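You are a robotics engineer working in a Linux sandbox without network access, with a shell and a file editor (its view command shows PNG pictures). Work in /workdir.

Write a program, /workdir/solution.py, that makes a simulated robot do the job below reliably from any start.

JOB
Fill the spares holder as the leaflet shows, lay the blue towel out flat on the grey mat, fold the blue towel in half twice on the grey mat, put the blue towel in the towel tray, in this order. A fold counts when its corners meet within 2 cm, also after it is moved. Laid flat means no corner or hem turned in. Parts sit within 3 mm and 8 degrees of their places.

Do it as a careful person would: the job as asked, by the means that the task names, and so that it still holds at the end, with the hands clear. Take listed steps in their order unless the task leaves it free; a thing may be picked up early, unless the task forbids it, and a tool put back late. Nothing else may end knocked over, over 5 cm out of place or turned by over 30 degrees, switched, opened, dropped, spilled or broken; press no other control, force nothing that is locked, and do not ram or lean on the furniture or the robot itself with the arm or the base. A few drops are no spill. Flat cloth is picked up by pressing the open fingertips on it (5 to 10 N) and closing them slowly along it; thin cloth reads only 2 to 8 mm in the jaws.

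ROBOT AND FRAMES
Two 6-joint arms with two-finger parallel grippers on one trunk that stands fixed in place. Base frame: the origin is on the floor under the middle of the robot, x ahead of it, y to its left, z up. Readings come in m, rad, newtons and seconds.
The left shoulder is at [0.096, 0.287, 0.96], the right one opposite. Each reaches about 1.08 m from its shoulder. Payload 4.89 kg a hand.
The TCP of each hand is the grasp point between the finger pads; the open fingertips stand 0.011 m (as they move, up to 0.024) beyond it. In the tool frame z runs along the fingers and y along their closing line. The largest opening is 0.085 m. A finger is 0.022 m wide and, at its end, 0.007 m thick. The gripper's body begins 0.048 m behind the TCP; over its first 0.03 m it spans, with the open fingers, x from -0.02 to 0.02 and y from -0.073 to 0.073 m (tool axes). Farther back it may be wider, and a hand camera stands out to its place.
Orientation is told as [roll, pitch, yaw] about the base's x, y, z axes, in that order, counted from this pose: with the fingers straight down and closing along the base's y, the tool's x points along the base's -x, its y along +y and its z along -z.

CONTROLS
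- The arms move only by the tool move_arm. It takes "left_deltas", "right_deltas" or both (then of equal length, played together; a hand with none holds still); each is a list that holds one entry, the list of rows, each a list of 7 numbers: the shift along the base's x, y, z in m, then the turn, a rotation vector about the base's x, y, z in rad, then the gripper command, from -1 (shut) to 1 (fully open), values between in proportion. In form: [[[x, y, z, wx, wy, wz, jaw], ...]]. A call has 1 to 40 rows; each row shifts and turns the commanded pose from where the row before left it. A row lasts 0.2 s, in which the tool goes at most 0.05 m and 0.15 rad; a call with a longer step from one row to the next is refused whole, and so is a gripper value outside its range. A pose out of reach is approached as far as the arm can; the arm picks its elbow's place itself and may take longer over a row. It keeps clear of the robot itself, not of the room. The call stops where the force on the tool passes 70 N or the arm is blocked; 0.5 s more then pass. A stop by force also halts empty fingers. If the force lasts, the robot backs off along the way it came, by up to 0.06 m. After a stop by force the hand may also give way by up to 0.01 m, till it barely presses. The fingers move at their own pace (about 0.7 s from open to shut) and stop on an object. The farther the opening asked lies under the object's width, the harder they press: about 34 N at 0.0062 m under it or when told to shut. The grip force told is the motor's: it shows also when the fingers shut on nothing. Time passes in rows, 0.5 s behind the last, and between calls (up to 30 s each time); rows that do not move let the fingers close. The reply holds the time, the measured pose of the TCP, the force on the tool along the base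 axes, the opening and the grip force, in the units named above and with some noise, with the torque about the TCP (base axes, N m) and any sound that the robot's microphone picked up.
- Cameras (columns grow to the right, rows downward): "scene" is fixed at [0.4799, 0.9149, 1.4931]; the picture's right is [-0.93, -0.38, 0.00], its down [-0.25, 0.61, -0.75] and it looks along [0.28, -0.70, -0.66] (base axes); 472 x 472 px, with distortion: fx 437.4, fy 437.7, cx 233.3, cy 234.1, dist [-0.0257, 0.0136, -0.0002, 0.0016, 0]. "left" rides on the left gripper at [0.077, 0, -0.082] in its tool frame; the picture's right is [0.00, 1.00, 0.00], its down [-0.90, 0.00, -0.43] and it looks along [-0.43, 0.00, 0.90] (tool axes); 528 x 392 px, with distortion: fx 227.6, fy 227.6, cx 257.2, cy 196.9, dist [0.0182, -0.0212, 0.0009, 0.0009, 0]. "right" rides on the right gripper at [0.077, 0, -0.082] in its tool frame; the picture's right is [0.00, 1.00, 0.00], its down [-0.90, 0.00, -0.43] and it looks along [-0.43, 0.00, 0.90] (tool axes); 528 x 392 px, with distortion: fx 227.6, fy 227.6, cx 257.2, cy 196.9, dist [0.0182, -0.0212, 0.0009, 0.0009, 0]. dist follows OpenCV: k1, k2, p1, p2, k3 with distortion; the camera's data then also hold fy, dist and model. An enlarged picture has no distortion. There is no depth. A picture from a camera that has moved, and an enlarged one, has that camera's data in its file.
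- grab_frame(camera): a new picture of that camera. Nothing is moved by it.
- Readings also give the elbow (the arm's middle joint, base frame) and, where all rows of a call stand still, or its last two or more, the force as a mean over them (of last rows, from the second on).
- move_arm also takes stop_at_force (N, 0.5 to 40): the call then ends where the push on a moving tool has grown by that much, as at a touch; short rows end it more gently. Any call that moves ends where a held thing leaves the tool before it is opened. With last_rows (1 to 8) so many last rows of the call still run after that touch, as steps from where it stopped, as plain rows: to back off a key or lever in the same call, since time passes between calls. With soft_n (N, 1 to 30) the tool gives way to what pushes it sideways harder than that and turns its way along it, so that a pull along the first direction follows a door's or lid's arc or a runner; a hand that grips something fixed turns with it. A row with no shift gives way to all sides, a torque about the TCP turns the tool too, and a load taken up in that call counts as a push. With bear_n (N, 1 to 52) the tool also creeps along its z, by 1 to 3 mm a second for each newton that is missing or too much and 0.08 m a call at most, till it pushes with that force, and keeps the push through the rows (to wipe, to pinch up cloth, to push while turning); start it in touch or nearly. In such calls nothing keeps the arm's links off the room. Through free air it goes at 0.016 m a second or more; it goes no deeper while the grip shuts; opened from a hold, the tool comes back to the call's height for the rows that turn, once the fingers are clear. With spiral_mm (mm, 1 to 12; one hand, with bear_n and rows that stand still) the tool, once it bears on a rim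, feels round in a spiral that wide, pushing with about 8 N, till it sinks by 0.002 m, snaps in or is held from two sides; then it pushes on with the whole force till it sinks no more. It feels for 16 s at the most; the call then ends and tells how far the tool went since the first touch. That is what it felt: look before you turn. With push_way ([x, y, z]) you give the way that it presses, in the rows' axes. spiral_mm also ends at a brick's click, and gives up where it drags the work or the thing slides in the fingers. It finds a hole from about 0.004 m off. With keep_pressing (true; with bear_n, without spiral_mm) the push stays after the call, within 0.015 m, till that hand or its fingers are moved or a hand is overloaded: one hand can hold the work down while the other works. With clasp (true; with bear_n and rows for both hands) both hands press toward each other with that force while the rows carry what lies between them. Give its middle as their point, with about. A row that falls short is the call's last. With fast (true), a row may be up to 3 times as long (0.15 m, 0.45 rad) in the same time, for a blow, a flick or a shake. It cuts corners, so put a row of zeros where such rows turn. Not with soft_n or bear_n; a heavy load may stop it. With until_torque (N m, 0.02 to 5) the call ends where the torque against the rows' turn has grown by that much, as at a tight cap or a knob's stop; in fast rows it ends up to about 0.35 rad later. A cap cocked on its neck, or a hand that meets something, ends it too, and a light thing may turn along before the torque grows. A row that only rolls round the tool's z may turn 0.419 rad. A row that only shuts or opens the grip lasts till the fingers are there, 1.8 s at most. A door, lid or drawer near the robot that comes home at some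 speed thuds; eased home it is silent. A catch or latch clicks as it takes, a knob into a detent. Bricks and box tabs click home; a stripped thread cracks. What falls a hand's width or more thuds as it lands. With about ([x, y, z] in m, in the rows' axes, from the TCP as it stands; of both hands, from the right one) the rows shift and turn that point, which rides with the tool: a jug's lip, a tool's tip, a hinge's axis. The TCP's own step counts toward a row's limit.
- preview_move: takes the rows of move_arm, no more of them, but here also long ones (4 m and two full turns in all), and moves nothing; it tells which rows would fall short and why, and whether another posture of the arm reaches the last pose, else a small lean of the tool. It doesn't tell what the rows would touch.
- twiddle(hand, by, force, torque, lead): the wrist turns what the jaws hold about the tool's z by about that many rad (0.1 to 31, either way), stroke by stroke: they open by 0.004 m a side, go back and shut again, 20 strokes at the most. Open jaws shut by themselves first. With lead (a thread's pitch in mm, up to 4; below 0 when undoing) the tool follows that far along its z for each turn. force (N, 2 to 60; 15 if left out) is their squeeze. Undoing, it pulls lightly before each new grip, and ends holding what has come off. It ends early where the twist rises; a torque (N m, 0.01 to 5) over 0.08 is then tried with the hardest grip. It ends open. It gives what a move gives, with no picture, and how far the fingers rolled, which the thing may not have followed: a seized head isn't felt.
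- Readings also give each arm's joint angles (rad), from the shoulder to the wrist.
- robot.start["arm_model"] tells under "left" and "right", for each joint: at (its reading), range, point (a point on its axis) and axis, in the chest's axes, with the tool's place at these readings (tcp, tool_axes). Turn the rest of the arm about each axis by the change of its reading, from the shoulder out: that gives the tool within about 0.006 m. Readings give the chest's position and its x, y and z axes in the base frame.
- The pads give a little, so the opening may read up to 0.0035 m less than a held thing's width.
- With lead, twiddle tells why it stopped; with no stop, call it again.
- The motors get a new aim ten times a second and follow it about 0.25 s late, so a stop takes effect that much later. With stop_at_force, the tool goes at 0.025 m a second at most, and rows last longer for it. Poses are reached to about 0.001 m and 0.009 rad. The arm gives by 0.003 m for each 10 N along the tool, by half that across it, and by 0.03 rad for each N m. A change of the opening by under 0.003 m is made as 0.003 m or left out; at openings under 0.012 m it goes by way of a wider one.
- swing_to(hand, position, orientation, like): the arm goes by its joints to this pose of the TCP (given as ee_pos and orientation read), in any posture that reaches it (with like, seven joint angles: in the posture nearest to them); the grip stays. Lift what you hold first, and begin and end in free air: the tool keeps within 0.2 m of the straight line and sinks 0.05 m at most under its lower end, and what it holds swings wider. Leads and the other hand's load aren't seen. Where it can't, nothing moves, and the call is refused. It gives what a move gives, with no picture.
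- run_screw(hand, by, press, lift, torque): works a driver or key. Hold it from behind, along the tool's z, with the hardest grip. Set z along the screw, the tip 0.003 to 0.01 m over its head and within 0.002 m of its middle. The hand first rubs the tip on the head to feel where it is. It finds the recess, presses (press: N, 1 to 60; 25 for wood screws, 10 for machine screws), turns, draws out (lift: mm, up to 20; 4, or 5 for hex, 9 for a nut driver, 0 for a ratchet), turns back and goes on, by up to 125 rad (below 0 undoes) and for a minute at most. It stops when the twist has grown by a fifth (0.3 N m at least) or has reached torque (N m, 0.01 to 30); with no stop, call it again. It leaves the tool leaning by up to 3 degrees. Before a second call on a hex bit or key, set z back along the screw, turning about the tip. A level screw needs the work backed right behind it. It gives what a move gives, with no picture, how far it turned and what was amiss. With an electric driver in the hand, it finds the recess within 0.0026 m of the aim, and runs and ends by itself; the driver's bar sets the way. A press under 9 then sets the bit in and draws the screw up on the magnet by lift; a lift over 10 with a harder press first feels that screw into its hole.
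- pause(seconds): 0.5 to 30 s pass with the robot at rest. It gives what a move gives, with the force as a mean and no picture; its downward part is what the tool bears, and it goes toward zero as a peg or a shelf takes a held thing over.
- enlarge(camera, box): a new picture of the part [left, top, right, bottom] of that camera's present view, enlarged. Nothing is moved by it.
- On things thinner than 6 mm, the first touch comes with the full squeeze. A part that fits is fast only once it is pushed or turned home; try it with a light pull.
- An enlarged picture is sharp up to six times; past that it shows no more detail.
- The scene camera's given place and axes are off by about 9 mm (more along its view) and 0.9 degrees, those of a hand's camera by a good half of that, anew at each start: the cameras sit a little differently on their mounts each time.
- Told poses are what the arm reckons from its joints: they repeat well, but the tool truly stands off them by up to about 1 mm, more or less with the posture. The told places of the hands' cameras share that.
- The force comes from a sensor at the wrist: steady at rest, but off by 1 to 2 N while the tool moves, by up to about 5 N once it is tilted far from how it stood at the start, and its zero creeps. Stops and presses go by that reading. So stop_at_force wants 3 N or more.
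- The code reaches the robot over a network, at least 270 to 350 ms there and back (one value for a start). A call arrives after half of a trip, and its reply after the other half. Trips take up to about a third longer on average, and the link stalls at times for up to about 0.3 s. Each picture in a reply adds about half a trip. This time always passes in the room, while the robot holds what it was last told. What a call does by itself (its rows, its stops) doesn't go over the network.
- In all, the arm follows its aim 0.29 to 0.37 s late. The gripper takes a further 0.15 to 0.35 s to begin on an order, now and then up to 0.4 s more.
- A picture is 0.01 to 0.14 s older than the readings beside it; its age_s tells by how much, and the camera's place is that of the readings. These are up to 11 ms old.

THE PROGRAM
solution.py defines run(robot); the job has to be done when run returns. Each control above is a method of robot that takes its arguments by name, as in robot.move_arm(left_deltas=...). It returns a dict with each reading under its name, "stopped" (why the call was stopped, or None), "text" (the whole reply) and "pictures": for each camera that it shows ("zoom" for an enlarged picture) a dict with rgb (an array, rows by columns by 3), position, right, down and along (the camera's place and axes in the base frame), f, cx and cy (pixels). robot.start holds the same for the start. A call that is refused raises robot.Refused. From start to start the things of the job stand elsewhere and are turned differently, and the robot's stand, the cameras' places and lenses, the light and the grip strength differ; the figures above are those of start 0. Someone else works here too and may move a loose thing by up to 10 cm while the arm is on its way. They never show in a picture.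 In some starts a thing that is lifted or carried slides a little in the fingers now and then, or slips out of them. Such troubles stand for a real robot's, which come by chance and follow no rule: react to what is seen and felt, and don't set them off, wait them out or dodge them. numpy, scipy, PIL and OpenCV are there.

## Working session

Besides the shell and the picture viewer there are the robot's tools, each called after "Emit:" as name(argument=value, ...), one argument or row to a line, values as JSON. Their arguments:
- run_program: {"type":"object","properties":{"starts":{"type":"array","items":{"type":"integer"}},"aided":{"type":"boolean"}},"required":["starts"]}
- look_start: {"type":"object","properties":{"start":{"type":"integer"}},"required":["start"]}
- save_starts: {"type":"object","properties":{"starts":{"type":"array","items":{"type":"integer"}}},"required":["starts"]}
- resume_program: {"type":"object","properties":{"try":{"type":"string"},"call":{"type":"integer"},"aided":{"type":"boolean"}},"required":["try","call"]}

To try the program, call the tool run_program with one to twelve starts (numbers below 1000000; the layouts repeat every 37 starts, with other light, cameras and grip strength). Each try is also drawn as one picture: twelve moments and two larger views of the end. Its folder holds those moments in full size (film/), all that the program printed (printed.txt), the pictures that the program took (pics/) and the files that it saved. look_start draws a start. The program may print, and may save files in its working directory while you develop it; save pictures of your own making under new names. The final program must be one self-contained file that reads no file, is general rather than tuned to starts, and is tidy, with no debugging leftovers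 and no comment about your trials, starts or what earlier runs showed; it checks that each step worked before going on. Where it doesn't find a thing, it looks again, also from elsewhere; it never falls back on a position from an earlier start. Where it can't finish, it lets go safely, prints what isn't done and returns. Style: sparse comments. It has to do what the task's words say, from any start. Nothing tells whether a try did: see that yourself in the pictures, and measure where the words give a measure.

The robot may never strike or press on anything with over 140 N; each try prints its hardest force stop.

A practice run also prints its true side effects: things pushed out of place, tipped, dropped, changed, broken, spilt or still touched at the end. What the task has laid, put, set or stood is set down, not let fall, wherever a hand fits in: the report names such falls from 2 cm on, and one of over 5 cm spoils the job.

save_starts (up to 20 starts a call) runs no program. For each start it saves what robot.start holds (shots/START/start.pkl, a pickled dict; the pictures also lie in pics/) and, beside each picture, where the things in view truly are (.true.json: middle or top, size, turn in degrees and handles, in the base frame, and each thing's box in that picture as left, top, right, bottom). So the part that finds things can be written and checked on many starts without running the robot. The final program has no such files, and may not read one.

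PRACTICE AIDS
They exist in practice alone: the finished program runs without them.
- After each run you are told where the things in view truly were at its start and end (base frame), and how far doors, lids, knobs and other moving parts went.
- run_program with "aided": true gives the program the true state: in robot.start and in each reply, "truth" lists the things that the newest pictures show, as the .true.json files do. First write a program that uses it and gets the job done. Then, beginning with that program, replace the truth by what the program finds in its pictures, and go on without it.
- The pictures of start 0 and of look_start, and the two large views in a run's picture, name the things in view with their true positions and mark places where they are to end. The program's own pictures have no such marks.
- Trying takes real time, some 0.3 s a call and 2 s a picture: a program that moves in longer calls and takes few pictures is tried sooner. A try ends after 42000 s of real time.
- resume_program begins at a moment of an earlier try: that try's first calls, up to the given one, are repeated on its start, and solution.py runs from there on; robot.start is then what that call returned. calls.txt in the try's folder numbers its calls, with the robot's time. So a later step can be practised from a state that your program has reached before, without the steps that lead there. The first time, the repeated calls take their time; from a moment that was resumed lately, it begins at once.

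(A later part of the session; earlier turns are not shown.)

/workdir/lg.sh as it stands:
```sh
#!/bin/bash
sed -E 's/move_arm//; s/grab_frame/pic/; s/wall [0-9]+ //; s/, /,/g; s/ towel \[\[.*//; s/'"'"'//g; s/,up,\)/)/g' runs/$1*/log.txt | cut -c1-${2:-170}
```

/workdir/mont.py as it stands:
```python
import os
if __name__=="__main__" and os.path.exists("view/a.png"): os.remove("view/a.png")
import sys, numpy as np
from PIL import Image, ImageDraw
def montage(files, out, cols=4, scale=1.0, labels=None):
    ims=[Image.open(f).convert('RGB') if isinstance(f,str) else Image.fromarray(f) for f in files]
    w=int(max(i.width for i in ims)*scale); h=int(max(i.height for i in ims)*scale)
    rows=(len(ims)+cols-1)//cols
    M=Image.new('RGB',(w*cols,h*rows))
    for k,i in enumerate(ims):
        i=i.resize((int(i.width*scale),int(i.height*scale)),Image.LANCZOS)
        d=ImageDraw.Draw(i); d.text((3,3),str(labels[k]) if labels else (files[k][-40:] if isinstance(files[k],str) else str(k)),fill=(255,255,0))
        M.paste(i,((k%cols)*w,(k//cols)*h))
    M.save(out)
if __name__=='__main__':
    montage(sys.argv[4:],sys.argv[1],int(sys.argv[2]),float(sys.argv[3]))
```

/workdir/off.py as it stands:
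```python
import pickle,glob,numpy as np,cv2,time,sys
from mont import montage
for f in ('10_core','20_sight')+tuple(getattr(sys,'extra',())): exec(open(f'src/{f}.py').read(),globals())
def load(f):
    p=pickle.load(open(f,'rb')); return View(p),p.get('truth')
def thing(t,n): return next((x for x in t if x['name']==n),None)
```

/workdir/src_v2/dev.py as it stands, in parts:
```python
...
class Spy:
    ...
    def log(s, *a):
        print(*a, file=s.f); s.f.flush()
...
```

Emit:
run_program(
  starts=[1,2,3,4,5,6,7,16,17,18,20,21],
  aided=true,
)

```text
start 1: the program ran to its end; ended at 410 s after 192 calls; force stops 0; side effects: none; picture: runs/023_start1/film.png
truly, at the start (base frame, m): wide torch cup middle [0.852, 0.4, 0.764], turned 67.0 degrees; wide torch cup middle [0.722, 0.393, 0.764], turned 57.0 degrees; gas lens middle [0.736, 0.456, 0.762], turned 146.0 degrees; gas lens middle [0.787, 0.414, 0.762], turned -144.0 degrees; gas lens middle [0.733, 0.592, 0.762], turned -129.0 degrees; small torch cup middle [0.798, 0.487, 0.763], turned -155.0 degrees; small torch cup middle [0.705, 0.335, 0.763], turned -107.0 degrees; small torch cup middle [0.808, 0.338, 0.763], turned -169.0 degrees; torch back cap middle [0.764, 0.343, 0.761], turned 23.0 degrees; torch back cap middle [0.684, 0.545, 0.761], turned 102.0 degrees; blue towel middle [0.762, -0.237, 0.755], its own corners [[0.732, -0.249, 0.741], [0.699, -0.292, 0.762], [0.716, -0.276, 0.753], [0.849, -0.139, 0.741]], 28% lying open; grey mat top [0.871, 0.1, 0.744], turned -90.0 degrees; towel tray top [1.021, -0.245, 0.744], turned -90.0 degrees
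truly, at the end (base frame, m): wide torch cup middle [0.852, 0.4, 0.764], turned 67.0 degrees; wide torch cup middle [0.722, 0.393, 0.764], turned 57.0 degrees; gas lens middle [0.736, 0.456, 0.762], turned 146.0 degrees; gas lens middle [0.787, 0.414, 0.762], turned -144.0 degrees; gas lens middle [0.733, 0.592, 0.762], turned -129.0 degrees; small torch cup middle [0.798, 0.487, 0.763], turned -155.0 degrees; small torch cup middle [0.705, 0.335, 0.763], turned -107.0 degrees; small torch cup middle [0.808, 0.338, 0.763], turned -169.0 degrees; torch back cap middle [0.764, 0.343, 0.761], turned 23.0 degrees; torch back cap middle [0.684, 0.545, 0.761], turned 102.0 degrees; blue towel middle [1.054, -0.264, 0.756], its own corners [[1.07, -0.192, 0.745], [0.962, -0.219, 0.749], [0.92, -0.246, 0.746], [1.061, -0.191, 0.745]], 32% lying open; grey mat top [0.871, 0.1, 0.744], turned -90.0 degrees; towel tray top [1.021, -0.245, 0.744], turned -90.0 degrees; towel tray middle [1.021, -0.245, 0.755], turned -90.0 degrees

start 2: the program ran to its end; ended at 274 s after 126 calls; force stops 0; side effects: none; picture: runs/023_start2/film.png
truly, at the start (base frame, m): wide torch cup middle [0.691, 0.378, 0.764], turned 5.0 degrees; wide torch cup middle [0.74, 0.31, 0.764], turned 121.0 degrees; gas lens middle [0.687, 0.176, 0.762], turned -89.0 degrees; gas lens middle [0.745, 0.41, 0.762], turned 42.0 degrees; gas lens middle [0.811, 0.25, 0.762], turned -147.0 degrees; small torch cup middle [0.686, 0.48, 0.763], turned 91.0 degrees; small torch cup middle [0.704, 0.261, 0.763], turned 88.0 degrees; small torch cup middle [0.786, 0.367, 0.763], turned -111.0 degrees; torch back cap middle [0.65, 0.194, 0.761], turned -32.0 degrees; torch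 back cap middle [0.757, 0.25, 0.761], turned -45.0 degrees; blue towel middle [0.702, -0.398, 0.757], its own corners [[0.681, -0.404, 0.741], [0.647, -0.457, 0.762], [0.685, -0.388, 0.776], [0.777, -0.312, 0.741]], 26% lying open; grey mat top [0.821, -0.05, 0.744], turned -90.0 degrees; towel tray top [0.973, -0.377, 0.744], turned -89.0 degrees; towel tray middle [0.973, -0.377, 0.755], turned -89.0 degrees
truly, at the end (base frame, m): wide torch cup middle [0.691, 0.378, 0.764], turned 5.0 degrees; wide torch cup middle [0.74, 0.31, 0.764], turned 121.0 degrees; gas lens middle [0.687, 0.176, 0.762], turned -89.0 degrees; gas lens middle [0.745, 0.41, 0.762], turned 42.0 degrees; gas lens middle [0.811, 0.25, 0.762], turned -147.0 degrees; small torch cup middle [0.686, 0.48, 0.763], turned 91.0 degrees; small torch cup middle [0.704, 0.261, 0.763], turned 88.0 degrees; small torch cup middle [0.786, 0.367, 0.763], turned -111.0 degrees; torch back cap middle [0.65, 0.194, 0.761], turned -32.0 degrees; torch back cap middle [0.757, 0.25, 0.761], turned -45.0 degrees; blue towel middle [0.795, -0.068, 0.747], its own corners [[0.927, 0.086, 0.745], [0.665, 0.083, 0.752], [0.674, -0.168, 0.746], [0.928, -0.214, 0.745]], 90% lying open; grey mat top [0.821, -0.05, 0.744], turned -90.0 degrees; towel tray top [0.973, -0.377, 0.744], turned -89.0 degrees

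start 3: the program ran to its end; ended at 402 s after 174 calls; force stops 0; side effects: none; picture: runs/023_start3/film.png
truly, at the start (base frame, m): wide torch cup middle [0.662, 0.274, 0.764], turned -68.0 degrees; wide torch cup middle [0.731, 0.523, 0.764], turned 66.0 degrees; gas lens middle [0.725, 0.305, 0.762], turned 122.0 degrees; gas lens middle [0.61, 0.211, 0.762], turned -109.0 degrees; gas lens middle [0.658, 0.331, 0.762], turned 57.0 degrees; small torch cup middle [0.649, 0.453, 0.763], turned 165.0 degrees; small torch cup middle [0.769, 0.317, 0.763], turned -27.0 degrees; small torch cup middle [0.716, 0.444, 0.763], turned -19.0 degrees; torch back cap middle [0.707, 0.401, 0.761], turned -24.0 degrees; torch back cap middle [0.749, 0.372, 0.761], turned 107.0 degrees; blue towel middle [0.718, -0.394, 0.757], its own corners [[0.696, -0.399, 0.741], [0.7, -0.478, 0.745], [0.681, -0.431, 0.778], [0.807, -0.306, 0.741]], 28% lying open; grey mat top [0.821, 0.0, 0.744], turned -90.0 degrees; towel tray top [0.971, -0.345, 0.744], turned -90.0 degrees
truly, at the end (base frame, m): wide torch cup middle [0.662, 0.274, 0.764], turned -68.0 degrees; wide torch cup middle [0.731, 0.523, 0.764], turned 66.0 degrees; gas lens middle [0.725, 0.305, 0.762], turned 122.0 degrees; gas lens middle [0.61, 0.211, 0.762], turned -109.0 degrees; gas lens middle [0.658, 0.331, 0.762], turned 57.0 degrees; small torch cup middle [0.649, 0.453, 0.763], turned 165.0 degrees; small torch cup middle [0.769, 0.317, 0.763], turned -27.0 degrees; small torch cup middle [0.716, 0.444, 0.763], turned -19.0 degrees; torch back cap middle [0.707, 0.401, 0.761], turned -24.0 degrees; torch back cap middle [0.749, 0.372, 0.761], turned 107.0 degrees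; blue towel middle [1.004, -0.356, 0.751], its own corners [[1.041, -0.262, 0.752], [0.917, -0.313, 0.75], [0.866, -0.328, 0.747], [1.042, -0.244, 0.762]], 37% lying open; grey mat top [0.821, 0.0, 0.744], turned -90.0 degrees; towel tray top [0.971, -0.345, 0.744], turned -90.0 degrees; towel tray middle [0.971, -0.345, 0.755], turned -90.0 degrees

start 4: the program ran to its end; ended at 304 s after 140 calls; force stops 0; side effects: none; picture: runs/023_start4/film.png
truly, at the start (base frame, m): wide torch cup middle [0.666, 0.243, 0.764], turned 11.0 degrees; wide torch cup middle [0.87, 0.546, 0.764], turned 82.0 degrees; gas lens middle [0.678, 0.339, 0.762], turned -170.0 degrees; gas lens middle [0.681, 0.422, 0.762], turned -151.0 degrees; gas lens middle [0.725, 0.438, 0.762], turned 9.0 degrees; small torch cup middle [0.653, 0.298, 0.763], turned 95.0 degrees; small torch cup middle [0.714, 0.496, 0.763], turned 55.0 degrees; small torch cup middle [0.658, 0.498, 0.763], turned -164.0 degrees; torch back cap middle [0.777, 0.415, 0.761], turned -69.0 degrees; torch back cap middle [0.811, 0.258, 0.761], turned 119.0 degrees; blue towel middle [0.748, -0.35, 0.76], its own corners [[0.714, -0.356, 0.741], [0.72, -0.44, 0.763], [0.685, -0.37, 0.773], [0.824, -0.25, 0.741]], 24% lying open; grey mat top [0.821, 0.0, 0.744], turned -90.0 degrees
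truly, at the end (base frame, m): wide torch cup middle [0.666, 0.243, 0.764], turned 11.0 degrees; wide torch cup middle [0.87, 0.546, 0.764], turned 82.0 degrees; gas lens middle [0.678, 0.339, 0.762], turned -170.0 degrees; gas lens middle [0.681, 0.422, 0.762], turned -151.0 degrees; gas lens middle [0.725, 0.438, 0.762], turned 9.0 degrees; small torch cup middle [0.653, 0.298, 0.763], turned 95.0 degrees; small torch cup middle [0.714, 0.496, 0.763], turned 55.0 degrees; small torch cup middle [0.658, 0.498, 0.763], turned -164.0 degrees; torch back cap middle [0.777, 0.415, 0.761], turned -69.0 degrees; torch back cap middle [0.811, 0.258, 0.761], turned 119.0 degrees; blue towel middle [0.778, -0.011, 0.748], its own corners [[0.928, 0.121, 0.748], [0.914, -0.141, 0.746], [0.655, -0.138, 0.745], [0.659, 0.125, 0.748]], 87% lying open; grey mat top [0.821, 0.0, 0.744], turned -90.0 degrees; towel tray top [0.971, -0.345, 0.744], turned -90.0 degrees

start 5: the program ran to its end; ended at 265 s after 124 calls; force stops 0; side effects: none; picture: runs/023_start5/film.png
truly, at the start (base frame, m): wide torch cup middle [0.688, 0.378, 0.764], turned -140.0 degrees; wide torch cup middle [0.77, 0.372, 0.764], turned -141.0 degrees; gas lens middle [0.695, 0.294, 0.762], turned -126.0 degrees; gas lens middle [0.76, 0.29, 0.762], turned 47.0 degrees; gas lens middle [0.643, 0.293, 0.762], turned -179.0 degrees; small torch cup middle [0.713, 0.425, 0.763], turned -87.0 degrees; small torch cup middle [0.88, 0.569, 0.763], turned -69.0 degrees; small torch cup middle [0.681, 0.492, 0.763], turned 134.0 degrees; torch back cap middle [0.73, 0.52, 0.761], turned 12.0 degrees; torch back cap middle [0.774, 0.54, 0.761], turned 45.0 degrees; blue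 towel middle [0.727, -0.348, 0.756], its own corners [[0.704, -0.353, 0.741], [0.71, -0.423, 0.752], [0.696, -0.379, 0.766], [0.826, -0.274, 0.741]], 29% lying open; grey mat top [0.821, 0.05, 0.744], turned -90.0 degrees; towel tray top [0.971, -0.295, 0.744], turned -90.0 degrees
truly, at the end (base frame, m): wide torch cup middle [0.688, 0.378, 0.764], turned -140.0 degrees; wide torch cup middle [0.77, 0.372, 0.764], turned -141.0 degrees; gas lens middle [0.695, 0.294, 0.762], turned -126.0 degrees; gas lens middle [0.76, 0.29, 0.762], turned 47.0 degrees; gas lens middle [0.643, 0.293, 0.762], turned -179.0 degrees; small torch cup middle [0.713, 0.425, 0.763], turned -87.0 degrees; small torch cup middle [0.88, 0.569, 0.763], turned -69.0 degrees; small torch cup middle [0.681, 0.492, 0.763], turned 134.0 degrees; torch back cap middle [0.73, 0.52, 0.761], turned 12.0 degrees; torch back cap middle [0.774, 0.54, 0.761], turned 45.0 degrees; blue towel middle [0.764, 0.058, 0.75], its own corners [[0.834, 0.159, 0.75], [0.648, 0.154, 0.747], [0.653, -0.1, 0.746], [0.921, -0.068, 0.745]], 76% lying open; grey mat top [0.821, 0.05, 0.744], turned -90.0 degrees; towel tray top [0.971, -0.295, 0.744], turned -90.0 degrees

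start 6: the program ran to its end; ended at 392 s after 170 calls; force stops 0; side effects: none; picture: runs/023_start6/film.png
truly, at the start (base frame, m): wide torch cup middle [0.788, 0.308, 0.764], turned 91.0 degrees; wide torch cup middle [0.718, 0.379, 0.764], turned -155.0 degrees; gas lens middle [0.709, 0.324, 0.762], turned -46.0 degrees; gas lens middle [0.745, 0.456, 0.762], turned 60.0 degrees; gas lens middle [0.653, 0.358, 0.762], turned -138.0 degrees; small torch cup middle [0.661, 0.484, 0.763], turned 116.0 degrees; small torch cup middle [0.91, 0.536, 0.763], turned -67.0 degrees; small torch cup middle [0.744, 0.508, 0.763], turned -62.0 degrees; torch back cap middle [0.765, 0.417, 0.761], turned 82.0 degrees; torch back cap middle [0.828, 0.262, 0.761], turned -165.0 degrees; blue towel middle [0.714, -0.3, 0.757], its own corners [[0.696, -0.297, 0.741], [0.65, -0.346, 0.762], [0.658, -0.325, 0.76], [0.816, -0.24, 0.741]], 24% lying open; grey mat top [0.821, 0.05, 0.744], turned -90.0 degrees; towel tray top [0.971, -0.295, 0.744], turned -90.0 degrees
truly, at the end (base frame, m): wide torch cup middle [0.788, 0.308, 0.764], turned 91.0 degrees; wide torch cup middle [0.718, 0.379, 0.764], turned -155.0 degrees; gas lens middle [0.709, 0.324, 0.762], turned -46.0 degrees; gas lens middle [0.745, 0.456, 0.762], turned 60.0 degrees; gas lens middle [0.653, 0.358, 0.762], turned -138.0 degrees; small torch cup middle [0.661, 0.484, 0.763], turned 116.0 degrees; small torch cup middle [0.91, 0.536, 0.763], turned -67.0 degrees; small torch cup middle [0.744, 0.508, 0.763], turned -62.0 degrees; torch back cap middle [0.765, 0.417, 0.761], turned 82.0 degrees; torch back cap middle [0.828, 0.262, 0.761], turned -165.0 degrees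; blue towel middle [0.833, 0.034, 0.75], its own corners [[0.96, 0.156, 0.745], [0.956, -0.075, 0.745], [0.69, -0.082, 0.745], [0.711, 0.114, 0.746]], 82% lying open; grey mat top [0.821, 0.05, 0.744], turned -90.0 degrees; towel tray top [0.971, -0.295, 0.744], turned -90.0 degrees

start 7: the program ran to its end; ended at 251 s after 118 calls; force stops 0; side effects: none; picture: runs/023_start7/film.png
truly, at the start (base frame, m): wide torch cup middle [0.728, 0.294, 0.764], turned -89.0 degrees; wide torch cup middle [0.806, 0.317, 0.764], turned 99.0 degrees; gas lens middle [0.72, 0.523, 0.762], turned 103.0 degrees; gas lens middle [0.751, 0.427, 0.762], turned 38.0 degrees; gas lens middle [0.669, 0.302, 0.762], turned -34.0 degrees; small torch cup middle [0.951, 0.441, 0.763], turned 65.0 degrees; small torch cup middle [0.791, 0.407, 0.763], turned 179.0 degrees; small torch cup middle [0.675, 0.231, 0.763], turned -108.0 degrees; torch back cap middle [0.7, 0.479, 0.761], turned 96.0 degrees; torch back cap middle [0.729, 0.368, 0.761], turned 124.0 degrees; blue towel middle [0.71, -0.327, 0.757], its own corners [[0.69, -0.336, 0.741], [0.649, -0.386, 0.767], [0.698, -0.313, 0.778], [0.795, -0.24, 0.741]], 27% lying open; grey mat top [0.821, 0.0, 0.744], turned -90.0 degrees; towel tray top [0.971, -0.345, 0.744], turned -90.0 degrees
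truly, at the end (base frame, m): wide torch cup middle [0.728, 0.294, 0.764], turned -89.0 degrees; wide torch cup middle [0.806, 0.317, 0.764], turned 99.0 degrees; gas lens middle [0.72, 0.523, 0.762], turned 103.0 degrees; gas lens middle [0.751, 0.427, 0.762], turned 38.0 degrees; gas lens middle [0.669, 0.302, 0.762], turned -34.0 degrees; small torch cup middle [0.951, 0.441, 0.763], turned 65.0 degrees; small torch cup middle [0.791, 0.407, 0.763], turned 179.0 degrees; small torch cup middle [0.675, 0.231, 0.763], turned -108.0 degrees; torch back cap middle [0.7, 0.479, 0.761], turned 96.0 degrees; torch back cap middle [0.729, 0.368, 0.761], turned 124.0 degrees; blue towel middle [0.783, 0.018, 0.75], its own corners [[0.868, 0.087, 0.756], [0.706, 0.117, 0.745], [0.652, -0.116, 0.745], [0.907, -0.123, 0.745]], 74% lying open; grey mat top [0.821, 0.0, 0.744], turned -90.0 degrees; towel tray top [0.971, -0.345, 0.744], turned -90.0 degrees

start 16: the program ran to its end; ended at 371 s after 167 calls; force stops 0; side effects: none; picture: runs/023_start16/film.png
truly, at the start (base frame, m): wide torch cup middle [0.781, 0.445, 0.764], turned 85.0 degrees; wide torch cup middle [0.684, 0.306, 0.764], turned -172.0 degrees; gas lens middle [0.778, 0.565, 0.762], turned -39.0 degrees; gas lens middle [0.756, 0.318, 0.762], turned -107.0 degrees; gas lens middle [0.727, 0.424, 0.762], turned 158.0 degrees; small torch cup middle [0.683, 0.577, 0.763], turned -47.0 degrees; small torch cup middle [0.728, 0.547, 0.763], turned 83.0 degrees; small torch cup middle [0.716, 0.47, 0.763], turned -118.0 degrees; torch back cap middle [0.662, 0.393, 0.761], turned -68.0 degrees; torch back cap middle [0.8, 0.28, 0.761], turned 42.0 degrees; blue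 towel middle [0.72, -0.303, 0.758], its own corners [[0.692, -0.312, 0.741], [0.662, -0.36, 0.76], [0.663, -0.338, 0.76], [0.816, -0.223, 0.741]], 25% lying open; grey mat top [0.821, 0.05, 0.744], turned -90.0 degrees; towel tray top [0.973, -0.299, 0.744], turned -90.0 degrees
truly, at the end (base frame, m): wide torch cup middle [0.781, 0.445, 0.764], turned 85.0 degrees; wide torch cup middle [0.684, 0.306, 0.764], turned -172.0 degrees; gas lens middle [0.778, 0.565, 0.762], turned -39.0 degrees; gas lens middle [0.756, 0.318, 0.762], turned -107.0 degrees; gas lens middle [0.727, 0.424, 0.762], turned 158.0 degrees; small torch cup middle [0.683, 0.577, 0.763], turned -47.0 degrees; small torch cup middle [0.728, 0.547, 0.763], turned 83.0 degrees; small torch cup middle [0.716, 0.47, 0.763], turned -118.0 degrees; torch back cap middle [0.662, 0.393, 0.761], turned -68.0 degrees; torch back cap middle [0.8, 0.28, 0.761], turned 42.0 degrees; blue towel middle [1.004, -0.325, 0.751], its own corners [[0.952, -0.243, 0.747], [0.952, -0.244, 0.758], [0.923, -0.262, 0.746], [0.937, -0.257, 0.753]], 27% lying open; grey mat top [0.821, 0.05, 0.744], turned -90.0 degrees; towel tray top [0.973, -0.299, 0.744], turned -90.0 degrees; towel tray middle [0.973, -0.299, 0.755], turned -90.0 degrees

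start 17: the program ran to its end; ended at 363 s after 169 calls; force stops 0; side effects: none; picture: runs/023_start17/film.png
truly, at the start (base frame, m): wide torch cup middle [0.688, 0.443, 0.764], turned 124.0 degrees; wide torch cup middle [0.783, 0.268, 0.764], turned 78.0 degrees; gas lens middle [0.834, 0.564, 0.762], turned -132.0 degrees; gas lens middle [0.761, 0.474, 0.762], turned -177.0 degrees; gas lens middle [0.724, 0.327, 0.762], turned -40.0 degrees; small torch cup middle [0.722, 0.56, 0.763], turned 130.0 degrees; small torch cup middle [0.665, 0.297, 0.763], turned -129.0 degrees; small torch cup middle [0.639, 0.443, 0.763], turned -148.0 degrees; torch back cap middle [0.639, 0.347, 0.761], turned -104.0 degrees; torch back cap middle [0.673, 0.395, 0.761], turned 0.0 degrees; blue towel middle [0.747, -0.308, 0.756], its own corners [[0.726, -0.312, 0.741], [0.7, -0.376, 0.767], [0.698, -0.328, 0.767], [0.833, -0.218, 0.741]], 27% lying open; grey mat top [0.821, 0.05, 0.744], turned -90.0 degrees; towel tray top [0.971, -0.295, 0.744], turned -90.0 degrees
truly, at the end (base frame, m): wide torch cup middle [0.688, 0.443, 0.764], turned 124.0 degrees; wide torch cup middle [0.783, 0.268, 0.764], turned 78.0 degrees; gas lens middle [0.834, 0.564, 0.762], turned -132.0 degrees; gas lens middle [0.761, 0.474, 0.762], turned -177.0 degrees; gas lens middle [0.724, 0.327, 0.762], turned -40.0 degrees; small torch cup middle [0.722, 0.56, 0.763], turned 130.0 degrees; small torch cup middle [0.665, 0.297, 0.763], turned -129.0 degrees; small torch cup middle [0.639, 0.443, 0.763], turned -148.0 degrees; torch back cap middle [0.639, 0.347, 0.761], turned -104.0 degrees; torch back cap middle [0.673, 0.395, 0.761], turned 0.0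 degrees; blue towel middle [1.004, -0.321, 0.749], its own corners [[0.944, -0.243, 0.745], [0.946, -0.247, 0.755], [0.916, -0.268, 0.745], [0.922, -0.268, 0.753]], 28% lying open; grey mat top [0.821, 0.05, 0.744], turned -90.0 degrees; towel tray top [0.971, -0.295, 0.744], turned -90.0 degrees; towel tray middle [0.971, -0.295, 0.755], turned -90.0 degrees

start 18: the program ran to its end; ended at 361 s after 169 calls; force stops 0; side effects: none; picture: runs/023_start18/film.png
truly, at the start (base frame, m): wide torch cup middle [0.674, 0.485, 0.764], turned -145.0 degrees; wide torch cup middle [0.606, 0.321, 0.764], turned 147.0 degrees; gas lens middle [0.686, 0.344, 0.762], turned 23.0 degrees; gas lens middle [0.777, 0.201, 0.762], turned -25.0 degrees; gas lens middle [0.656, 0.191, 0.762], turned -104.0 degrees; small torch cup middle [0.753, 0.288, 0.763], turned 136.0 degrees; small torch cup middle [0.703, 0.407, 0.763], turned 109.0 degrees; small torch cup middle [0.808, 0.278, 0.763], turned -111.0 degrees; torch back cap middle [0.699, 0.297, 0.761], turned -118.0 degrees; torch back cap middle [0.718, 0.191, 0.761], turned 96.0 degrees; blue towel middle [0.716, -0.389, 0.756], its own corners [[0.699, -0.394, 0.741], [0.661, -0.448, 0.758], [0.662, -0.453, 0.757], [0.831, -0.321, 0.741]], 29% lying open; grey mat top [0.821, -0.05, 0.744], turned -90.0 degrees; towel tray top [0.973, -0.394, 0.744], turned -90.0 degrees
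truly, at the end (base frame, m): wide torch cup middle [0.674, 0.485, 0.764], turned -145.0 degrees; wide torch cup middle [0.606, 0.321, 0.764], turned 147.0 degrees; gas lens middle [0.686, 0.344, 0.762], turned 23.0 degrees; gas lens middle [0.777, 0.201, 0.762], turned -25.0 degrees; gas lens middle [0.656, 0.191, 0.762], turned -104.0 degrees; small torch cup middle [0.753, 0.288, 0.763], turned 136.0 degrees; small torch cup middle [0.703, 0.407, 0.763], turned 109.0 degrees; small torch cup middle [0.808, 0.278, 0.763], turned -111.0 degrees; torch back cap middle [0.699, 0.297, 0.761], turned -118.0 degrees; torch back cap middle [0.718, 0.191, 0.761], turned 96.0 degrees; blue towel middle [1.011, -0.436, 0.751], its own corners [[0.952, -0.354, 0.747], [0.955, -0.361, 0.753], [0.921, -0.391, 0.745], [0.934, -0.39, 0.747]], 27% lying open; grey mat top [0.821, -0.05, 0.744], turned -90.0 degrees; towel tray top [0.973, -0.394, 0.744], turned -90.0 degrees; towel tray middle [0.973, -0.394, 0.755], turned -90.0 degrees

start 20: the program ran to its end; ended at 377 s after 171 calls; force stops 0; side effects: none; picture: runs/023_start20/film.png
truly, at the start (base frame, m): wide torch cup middle [0.638, 0.366, 0.764], turned 152.0 degrees; wide torch cup middle [0.703, 0.414, 0.764], turned -145.0 degrees; gas lens middle [0.704, 0.285, 0.762], turned 129.0 degrees; gas lens middle [0.777, 0.282, 0.762], turned -64.0 degrees; gas lens middle [0.677, 0.468, 0.762], turned 13.0 degrees; small torch cup middle [0.736, 0.325, 0.763], turned -91.0 degrees; small torch cup middle [0.785, 0.361, 0.763], turned -48.0 degrees; small torch cup middle [0.754, 0.491, 0.763], turned 143.0 degrees; torch back cap middle [0.705, 0.359, 0.761], turned 96.0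 degrees; torch back cap middle [0.759, 0.552, 0.761], turned -43.0 degrees; blue towel middle [0.743, -0.352, 0.759], its own corners [[0.726, -0.353, 0.741], [0.707, -0.419, 0.766], [0.794, -0.369, 0.798], [0.827, -0.269, 0.741]], 28% lying open; grey mat top [0.821, 0.0, 0.744], turned -90.0 degrees; towel tray top [0.971, -0.345, 0.744], turned -90.0 degrees
truly, at the end (base frame, m): wide torch cup middle [0.638, 0.366, 0.764], turned 152.0 degrees; wide torch cup middle [0.703, 0.414, 0.764], turned -145.0 degrees; gas lens middle [0.704, 0.285, 0.762], turned 129.0 degrees; gas lens middle [0.777, 0.282, 0.762], turned -64.0 degrees; gas lens middle [0.677, 0.468, 0.762], turned 13.0 degrees; small torch cup middle [0.736, 0.325, 0.763], turned -91.0 degrees; small torch cup middle [0.785, 0.361, 0.763], turned -48.0 degrees; small torch cup middle [0.754, 0.491, 0.763], turned 143.0 degrees; torch back cap middle [0.705, 0.359, 0.761], turned 96.0 degrees; torch back cap middle [0.759, 0.552, 0.761], turned -43.0 degrees; blue towel middle [1.03, -0.323, 0.756], its own corners [[1.096, -0.323, 0.754], [1.005, -0.208, 0.765], [0.958, -0.191, 0.745], [1.058, -0.296, 0.745]], 39% lying open; grey mat top [0.821, 0.0, 0.744], turned -90.0 degrees; towel tray top [1.003, -0.355, 0.744], turned -91.0 degrees; towel tray middle [1.003, -0.355, 0.755], turned -91.0 degrees

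start 21: the program ran to its end; ended at 491 s after 238 calls; force stops 0; side effects: none; picture: runs/023_start21/film.png
truly, at the start (base frame, m): wide torch cup middle [0.748, 0.244, 0.764], turned 128.0 degrees; wide torch cup middle [0.799, 0.507, 0.764], turned 34.0 degrees; gas lens middle [0.79, 0.398, 0.762], turned -19.0 degrees; gas lens middle [0.877, 0.536, 0.762], turned -142.0 degrees; gas lens middle [0.735, 0.381, 0.762], turned 97.0 degrees; small torch cup middle [0.812, 0.242, 0.763], turned -137.0 degrees; small torch cup middle [0.75, 0.422, 0.763], turned 81.0 degrees; small torch cup middle [0.834, 0.438, 0.763], turned 99.0 degrees; torch back cap middle [0.752, 0.309, 0.761], turned 174.0 degrees; torch back cap middle [0.69, 0.282, 0.761], turned 100.0 degrees; blue towel middle [0.748, -0.36, 0.758], its own corners [[0.73, -0.368, 0.741], [0.701, -0.421, 0.761], [0.704, -0.413, 0.761], [0.822, -0.277, 0.741]], 24% lying open; grey mat top [0.871, 0.0, 0.744], turned -90.0 degrees; towel tray top [1.021, -0.345, 0.744], turned -90.0 degrees
truly, at the end (base frame, m): wide torch cup middle [0.748, 0.244, 0.764], turned 128.0 degrees; wide torch cup middle [0.799, 0.507, 0.764], turned 34.0 degrees; gas lens middle [0.79, 0.398, 0.762], turned -19.0 degrees; gas lens middle [0.877, 0.536, 0.762], turned -142.0 degrees; gas lens middle [0.735, 0.381, 0.762], turned 97.0 degrees; small torch cup middle [0.812, 0.242, 0.763], turned -137.0 degrees; small torch cup middle [0.75, 0.422, 0.763], turned 81.0 degrees; small torch cup middle [0.834, 0.438, 0.763], turned 99.0 degrees; torch back cap middle [0.752, 0.309, 0.761], turned 174.0 degrees; torch back cap middle [0.69, 0.282, 0.761], turned 100.0 degrees; blue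 towel middle [0.901, -0.027, 0.746], its own corners [[1.006, -0.102, 0.748], [1.02, 0.121, 0.745], [0.726, 0.071, 0.749], [0.799, -0.159, 0.748]], 92% lying open; grey mat top [0.871, 0.0, 0.744], turned -90.0 degrees; towel tray top [1.021, -0.345, 0.744], turned -90.0 degrees; towel tray middle [1.021, -0.345, 0.755], turned -90.0 degrees; leaflet middle [1.183, 0.305, 0.873], turned -89.0 degrees; safety goggles middle [1.246, -0.461, 0.777], turned -78.0 degrees
```

```bash
cd /workdir; for r in runs/023_*; do echo $r; grep -h -E "^# (survey.*\||result|trouble)" $r/log.txt | sed 's/^# //; s/survey //; s/share //; s/truth //' | cut -c1-150; done; python3 - <<'E'
import glob,re
from mont import montage
fs=[]
for s in (2,3,4,5,6,7,16,17):
    L=[re.match(r'# survey (\d+)',l)[1] for l in open(f'runs/023_start{s}/log.txt') if re.match(r'# survey \d+ share (0\.[6-9]|1)',l)][:3]
    fs+=[f'runs/023_start{s}/d_{int(n):03d}.png' for n in (L+L[-1:]*3)[:3]]
montage(fs,'view/a.png',6,0.5,[f[14:-4] for f in fs])
E
```

```text
runs/023_start1
93 0.931 0.94 | 8/22 z1 | 7/7 z2 | -0/3 z1 | 12/8 z1 [314 267 291 268] skew -27 mid [-17 -11] 
113 0.915 0.92 | -9/10 z1 | 10/16 z1 | 4/2 z1 | 5/2 z1 [287 246 320 265] skew -33 mid [  6 -12] 
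132 0.946 0.94 | 8/2 z1 | 6/3 z2 | -5/8 z1 | 6/2 z1 [310 272 274 267] skew -7 mid [-25 -16] 
result fold1 147 gaps [2, 7, 309, 310, 315, 316] [[-2, 0, 5], [-4, -1, 6], [-3, 2, 3], [1, -4, 2]]
result fold2 177 gaps [41, 50, 97, 106, 134, 149] [[140, 28, 31], [38, 28, 1], [-3, 0, 1], [131, 1, 1]]
result tray 192 gaps [9, 50, 103, 111, 151, 159] [[52, 52, 1], [-56, 25, 5], [-98, -2, 2], [43, 53, 1]]
runs/023_start16
89 0.904 0.9 | 3/22 z2 | -12/33 z1 | 4/2 z2 | 14/8 z1 [319 219 305 272] skew 26 mid [-21  -2] 
107 0.933 0.93 | 10/24 z1 | 5/2 z12 | 3/1 z1 | -4/18 z13 [297 238 300 274] skew 31 mid [  0 -14] 
result fold1 122 gaps [5, 11, 311, 312, 314, 315] [[-3, -3, 1], [-4, -4, 12], [-1, -2, 1], [3, 1, 1]]
result fold2 152 gaps [12, 16, 22, 28, 38, 49] [[-7, -13, 10], [-2, -2, 9], [-23, -46, 1], [-15, -26, 5]]
result tray 167 gaps [11, 16, 20, 21, 35, 36] [[-18, 53, 3], [-18, 52, 14], [-47, 34, 2], [-33, 39, 9]]
runs/023_start17
91 0.953 0.94 | 6/3 z1 | 5/8 z4 | 2/2 z1 | 17/9 z1 [308 273 317 272] skew 3 mid [-17  -7] 
109 0.985 0.97 | 4/6 z1 | 10/18 z1 | 1/4 z1 | 3/3 z8 [317 259 314 271] skew -0 mid [  1 -18] 
result fold1 124 gaps [4, 11, 310, 313, 316, 319] [[-2, 2, 1], [-2, -4, 10], [-2, -3, 2], [1, 0, 1]]
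result fold2 154 gaps [6, 7, 30, 31, 35, 37] [[-1, 1, 1], [5, 0, 3], [-11, -33, 1], [-9, -28, 5]]
result tray 169 gaps [10, 11, 32, 34, 38, 38] [[-26, 53, 1], [-24, 49, 11], [-54, 28, 1], [-48, 28, 9]]
runs/023_start18
90 0.952 0.95 | 3/9 z1 | -2/7 z1 | -0/3 z2 | 22/27 z1 [317 267 285 281] skew 11 mid [-16  -8] 
109 0.931 0.94 | 5/8 z1 | 3/8 z1 | 1/2 z2 | 30/40 z1 [294 254 293 278] skew 7 mid [ 4 -9] 
result fold1 124 gaps [9, 23, 293, 300, 310, 317] [[-2, 2, 3], [-3, -5, 8], [-2, -2, 5], [13, 15, 6]]
result fold2 154 gaps [4, 30, 48, 50, 66, 67] [[-2, 2, 3], [0, 0, 6], [-26, -60, 1], [1, -48, 1]]
result tray 169 gaps [10, 13, 36, 40, 46, 48] [[-18, 40, 3], [-15, 33, 9], [-49, 3, 1], [-36, 4, 3]]
runs/023_start2
65 0.852 0.82 | 23/78 z1 | 6/15 z12 | 3/2 z1 | 34/36 z1 [291 269 289 283] skew -2 mid [11 16] 
87 0.890 0.88 | 10/31 z1 | 2/2 z10 | -2/5 z1 | 18/31 z2 [287 270 303 274] skew 14 mid [-15   5] 
126 0.914 0.9 | 3/2 z1 | 2/5 z8 | 15/32 z2 | 7/6 z1 [304 267 278 268] skew -16 mid [-23  -8] 
trouble end 
runs/023_start20
91 0.962 0.95 | 1/9 z1 | 4/2 z2 | 1/1 z1 | 16/24 z1 [318 260 303 276] skew -14 mid [-22  -4] 
111 0.955 0.94 | 6/4 z1 | 18/16 z1 | 3/1 z1 | 7/16 z1 [302 258 314 270] skew 17 mid [16 -5] 
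result fold1 126 gaps [30, 30, 288, 302, 312, 327] [[24, 16, 2], [-2, 1, 1], [-2, -3, 3], [13, 22, 8]]
result fold2 156 gaps [50, 58, 121, 136, 171, 192] [[182, 52, 1], [49, 26, 1], [-3, 0, 1], [168, 5, 13]]
result tray 171 gaps [47, 54, 105, 145, 147, 191] [[128, 23, 10], [37, 138, 21], [-10, 155, 1], [90, 50, 1]]
runs/023_start21
trouble the towel slipped from the left hand
trouble a tip of the towel would not be picked up
200 0.833 0.84 | 23/44 z1 | 1/6 z3 | 25/45 z2 | -2/35 z1 [254 299 268 263] skew 28 mid [29 20] 
220 0.856 0.84 | 12/27 z1 | 16/18 z4 | 12/16 z1 | 15/61 z6 [274 293 294 258] skew -13 mid [-49 -24] 
trouble end 
runs/023_start3
75 0.954 0.93 | 7/43 z1 | 2/4 z1 | 6/4 z7 | 23/22 z1 [316 255 313 268] skew -1 mid [17 16] 
95 0.996 0.97 | -1/3 z7 | 22/24 z1 | 2/1 z2 | 9/14 z13 [316 270 311 273] skew -6 mid [-16 -20] 
114 0.937 0.93 | 4/3 z4 | 6/13 z3 | 1/3 z2 | 0/6 z8 [301 251 289 275] skew 21 mid [ 17 -33] 
result fold1 129 gaps [10, 33, 299, 309, 315, 325] [[25, 15, 1], [-3, -1, 6], [-2, -2, 1], [0, 8, 1]]
result fold2 159 gaps [41, 55, 98, 102, 145, 156] [[145, 53, 1], [46, 27, 5], [-2, 1, 1], [143, 12, 1]]
result tray 174 gaps [21, 53, 134, 143, 187, 196] [[71, 84, 8], [-53, 33, 6], [-104, 18, 3], [72, 102, 18]]
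runs/023_start4
81 0.972 0.95 | -5/9 z1 | 3/8 z6 | 6/6 z1 | 4/6 z3 [275 287 276 305] skew -17 mid [1 4] 
101 0.939 0.91 | 3/7 z8 | 3/2 z7 | 3/1 z1 | 22/22 z2 [276 309 271 300] skew 3 mid [-23  -8] 
120 0.856 0.83 | 6/7 z5 | 13/10 z2 | 3/2 z1 | -11/28 z5 [255 275 271 264] skew 36 mid [ 16 -24] 
140 0.885 0.87 | 5/4 z4 | 10/14 z4 | 4/16 z1 | 2/16 z2 [255 284 252 284] skew 6 mid [-33  -8] 
trouble end 
runs/023_start5
65 0.898 0.9 | 3/73 z1 | 28/51 z2 | 1/3 z6 | 12/8 z1 [270 262 312 276] skew -43 mid [23 26] 
84 0.862 0.84 | 9/50 z1 | 9/37 z3 | 3/3 z3 | 11/8 z1 [283 271 281 261] skew 6 mid [-40  -1] 
103 0.815 0.79 | -8/31 z7 | 11/42 z11 | 2/1 z4 | 9/5 z1 [257 221 268 275] skew -19 mid [33 -1] 
trouble end 
runs/023_start6
127 0.936 0.92 | 17/49 z1 | 9/8 z6 | 3/1 z1 | 16/11 z1 [272 293 273 315] skew -8 mid [-6  1] 
145 0.915 0.89 | 3/19 z1 | 7/14 z12 | 0/2 z1 | 26/24 z1 [275 276 266 290] skew -3 mid [-33   8] 
163 0.823 0.82 | 15/22 z1 | 20/37 z2 | 8/14 z1 | 3/30 z1 [247 278 226 309] skew 24 mid [ 17 -14] 
trouble the hands would get in each other's way
170 0.823 0.82 | 14/22 z1 | 21/37 z2 | 9/15 z1 | 3/30 z1 [248 277 226 309] skew 23 mid [ 17 -13] 
trouble end 
runs/023_start7
trouble the hands would get in each other's way
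trouble end 
```

View /workdir/view/a.png

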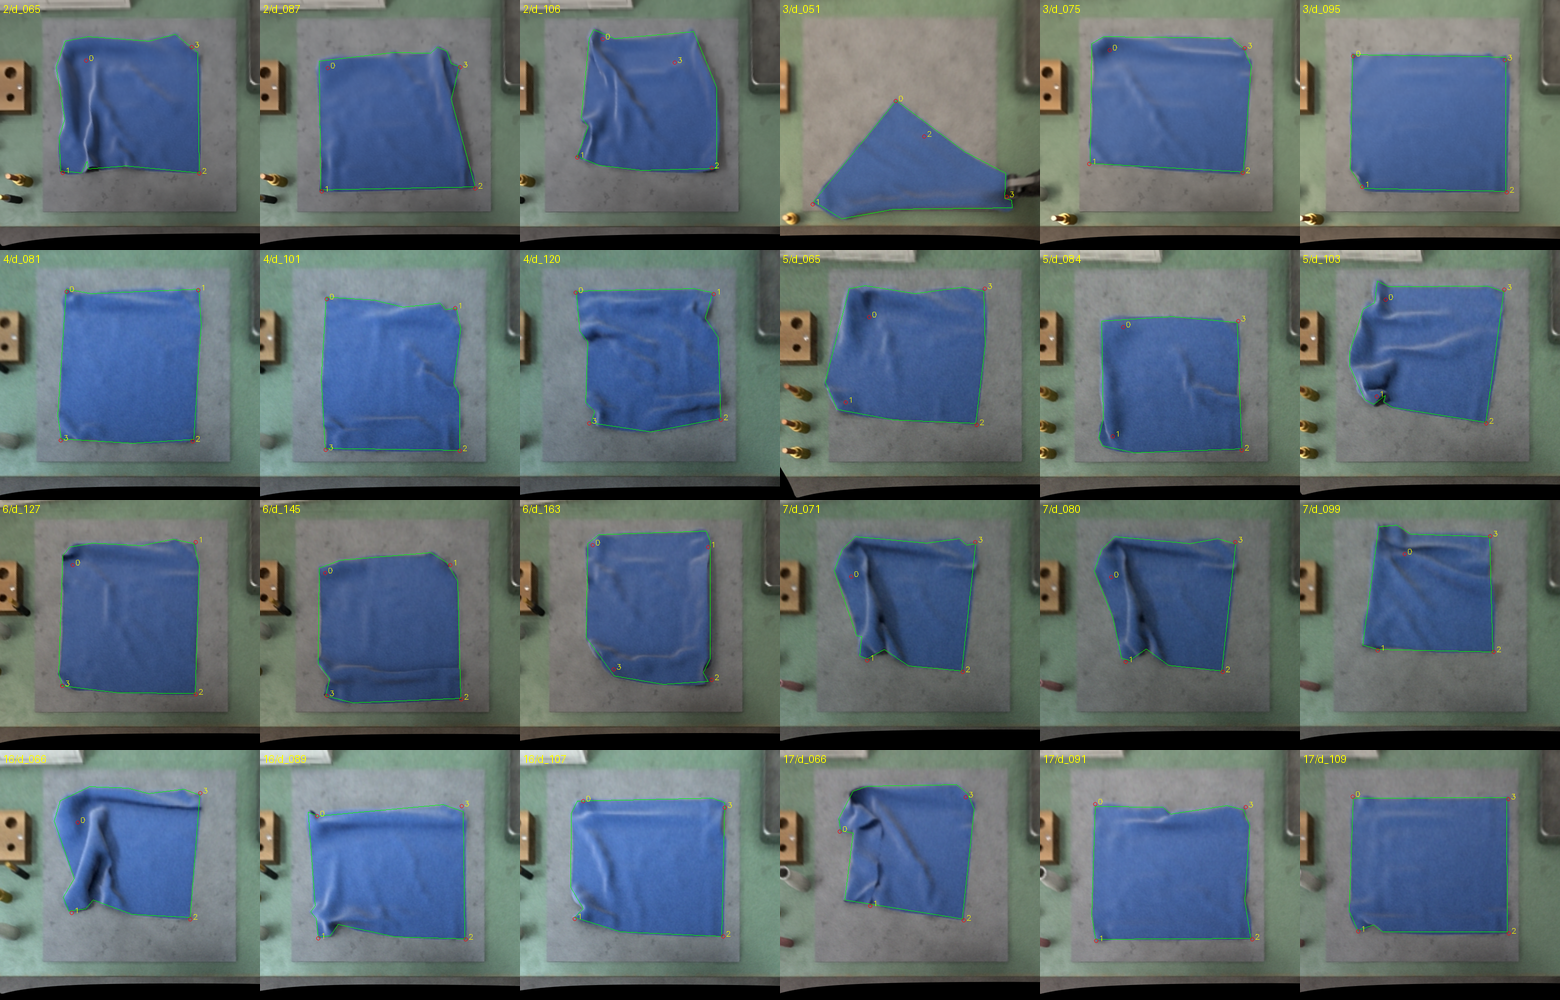

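```bash
cd /workdir && python3 - <<'E'
import glob,re,sys
from off import *
fs=[]
for s in (17,16,1,3):
    log=open(f'runs/023_start{s}/log.txt').read()
    n1=int(re.search(r'result fold1 (\d+)',log)[1]); n2=int(re.search(r'result fold2 (\d+)',log)[1])
    z=[f for f in sorted(glob.glob(f'runs/023_start{s}/p*_zoom.pkl')) if n1+3<int(f.split('/p')[1][:3])<n2]
    ims=[cv2.imread(f'runs/023_start{s}/d_{n1:03d}.png')[60:452,:,::-1].copy()]+[np.ascontiguousarray(np.clip(load(f)[0].rgb[::-1,::-1]*1.5,0,255).astype(np.uint8)) for f in (z[0],z[1],z[2],z[5])]+[cv2.imread(f'runs/023_start{s}/d_{n2:03d}.png')[60:452,:,::-1].copy()]
    fs+=ims
montage(fs,'view/a.png',6,0.5)
E
./lg.sh 023_start17 190 | sed -n '/result fold1/,/result fold2/p' | grep -v enlarge
```

```text
# result fold1 124 gaps [4,11,310,313,316,319] [[-2,2,1],[-2,-4,10],[-2,-3,2],[1,0,1]]
125  t 262.4 | l [0.6834,0.2055,0.8776] F [0.0,-0.2,-0.6] w 0.0708 | r [0.681,-0.1062,0.8781] F [0.0,0.5,0.5] w 0.0705 
128  t 267.6 | l [0.5805,0.4092,1.0397] F [0.0,-0.4,-0.8] w 0.0708 | r [0.6785,0.0585,0.8876] F [0.3,-0.2,-0.1] w 0.0705 
129  t 269.2 | r [0.6855,0.0588,0.7705] F [0.1,0.4,0.1] w 0.0493 
130  t 271.1 | r [0.6862,0.0585,0.7684] F [-2.0,-1.1,6.3] w 0.0499 {bear_n: 6}
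131  t 273.1 | r [0.7081,0.0591,0.77] F [-4.6,-0.4,5.4] w 0.0072 {bear_n: 6}
132  t 274.4 | r [0.7092,0.0588,0.7865] F [-0.1,-0.1,-1.4] w 0.0067 
# grip 132 0.049 [(right,0.0067,0.11)]
134  t 276.8 | r [0.696,0.0586,0.7858] F [-0.3,-0.9,0.4] w 0.0064 
135  t 285.8 | l [0.8025,0.0726,0.863] F [0.3,0.1,-0.8] w 0.0708 
136  t 287.6 | l [0.8026,0.0503,0.8486] F [0.1,0.1,-0.4] w 0.0708 
137  t 293.1 | l [0.8025,0.0503,0.7684] F [0.3,0.0,-0.2] w 0.0415 
138  t 295.0 | l [0.8025,0.0502,0.7678] F [-1.4,0.9,5.4] w 0.042 {bear_n: 6}
139  t 302.8 | l [0.8029,0.0505,0.7699] F [0.3,1.9,6.1] w 0.0075 {bear_n: 6}
140  t 304.1 | l [0.8022,0.05,0.7835] F [0.2,0.0,-1.1] w 0.0072 
# grip 140 0.042 [(left,0.0072,0.0)]
143  t 307.7 | l [0.7938,0.0905,0.941] F [0.3,-0.1,-0.3] w 0.0017 | r [0.6853,0.0978,0.9368] F [0.3,-1.3,0.2] w 0.0064 
146  t 313.4 | l [0.7937,-0.0296,0.779] F [0.1,1.0,-0.3] w 0.0017 | r [0.6847,-0.0224,0.777] F [0.3,-0.8,0.1] w 0.0064 
149  t 315.8 | l [0.7936,-0.0296,0.779] F [0.0,0.5,-0.7] w 0.0157 
150  t 317.9 | l [0.7941,-0.0498,0.8444] F [0.5,-0.1,-1.3] w 0.0157 
151  t 324.1 | l [0.5803,0.4117,1.041] F [0.4,-0.2,-1.1] w 0.0157 
152  t 326.6 | r [0.6846,-0.0225,0.897] F [-0.2,-1.2,0.0] w 0.0165 
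153  t 330.5 | l [0.5803,0.4114,1.0413] F [0.4,-0.3,-1.3] w 0.0157 | r [0.6848,-0.0499,1.0858] F [0.0,-0.3,-0.3] w 0.0847 
154 pic
# survey 154 share 0.259 truth 0.27
# result fold2 154 gaps [6,7,30,31,35,37] [[-1,1,1],[5,0,3],[-11,-33,1],[-9,-28,5]]
```

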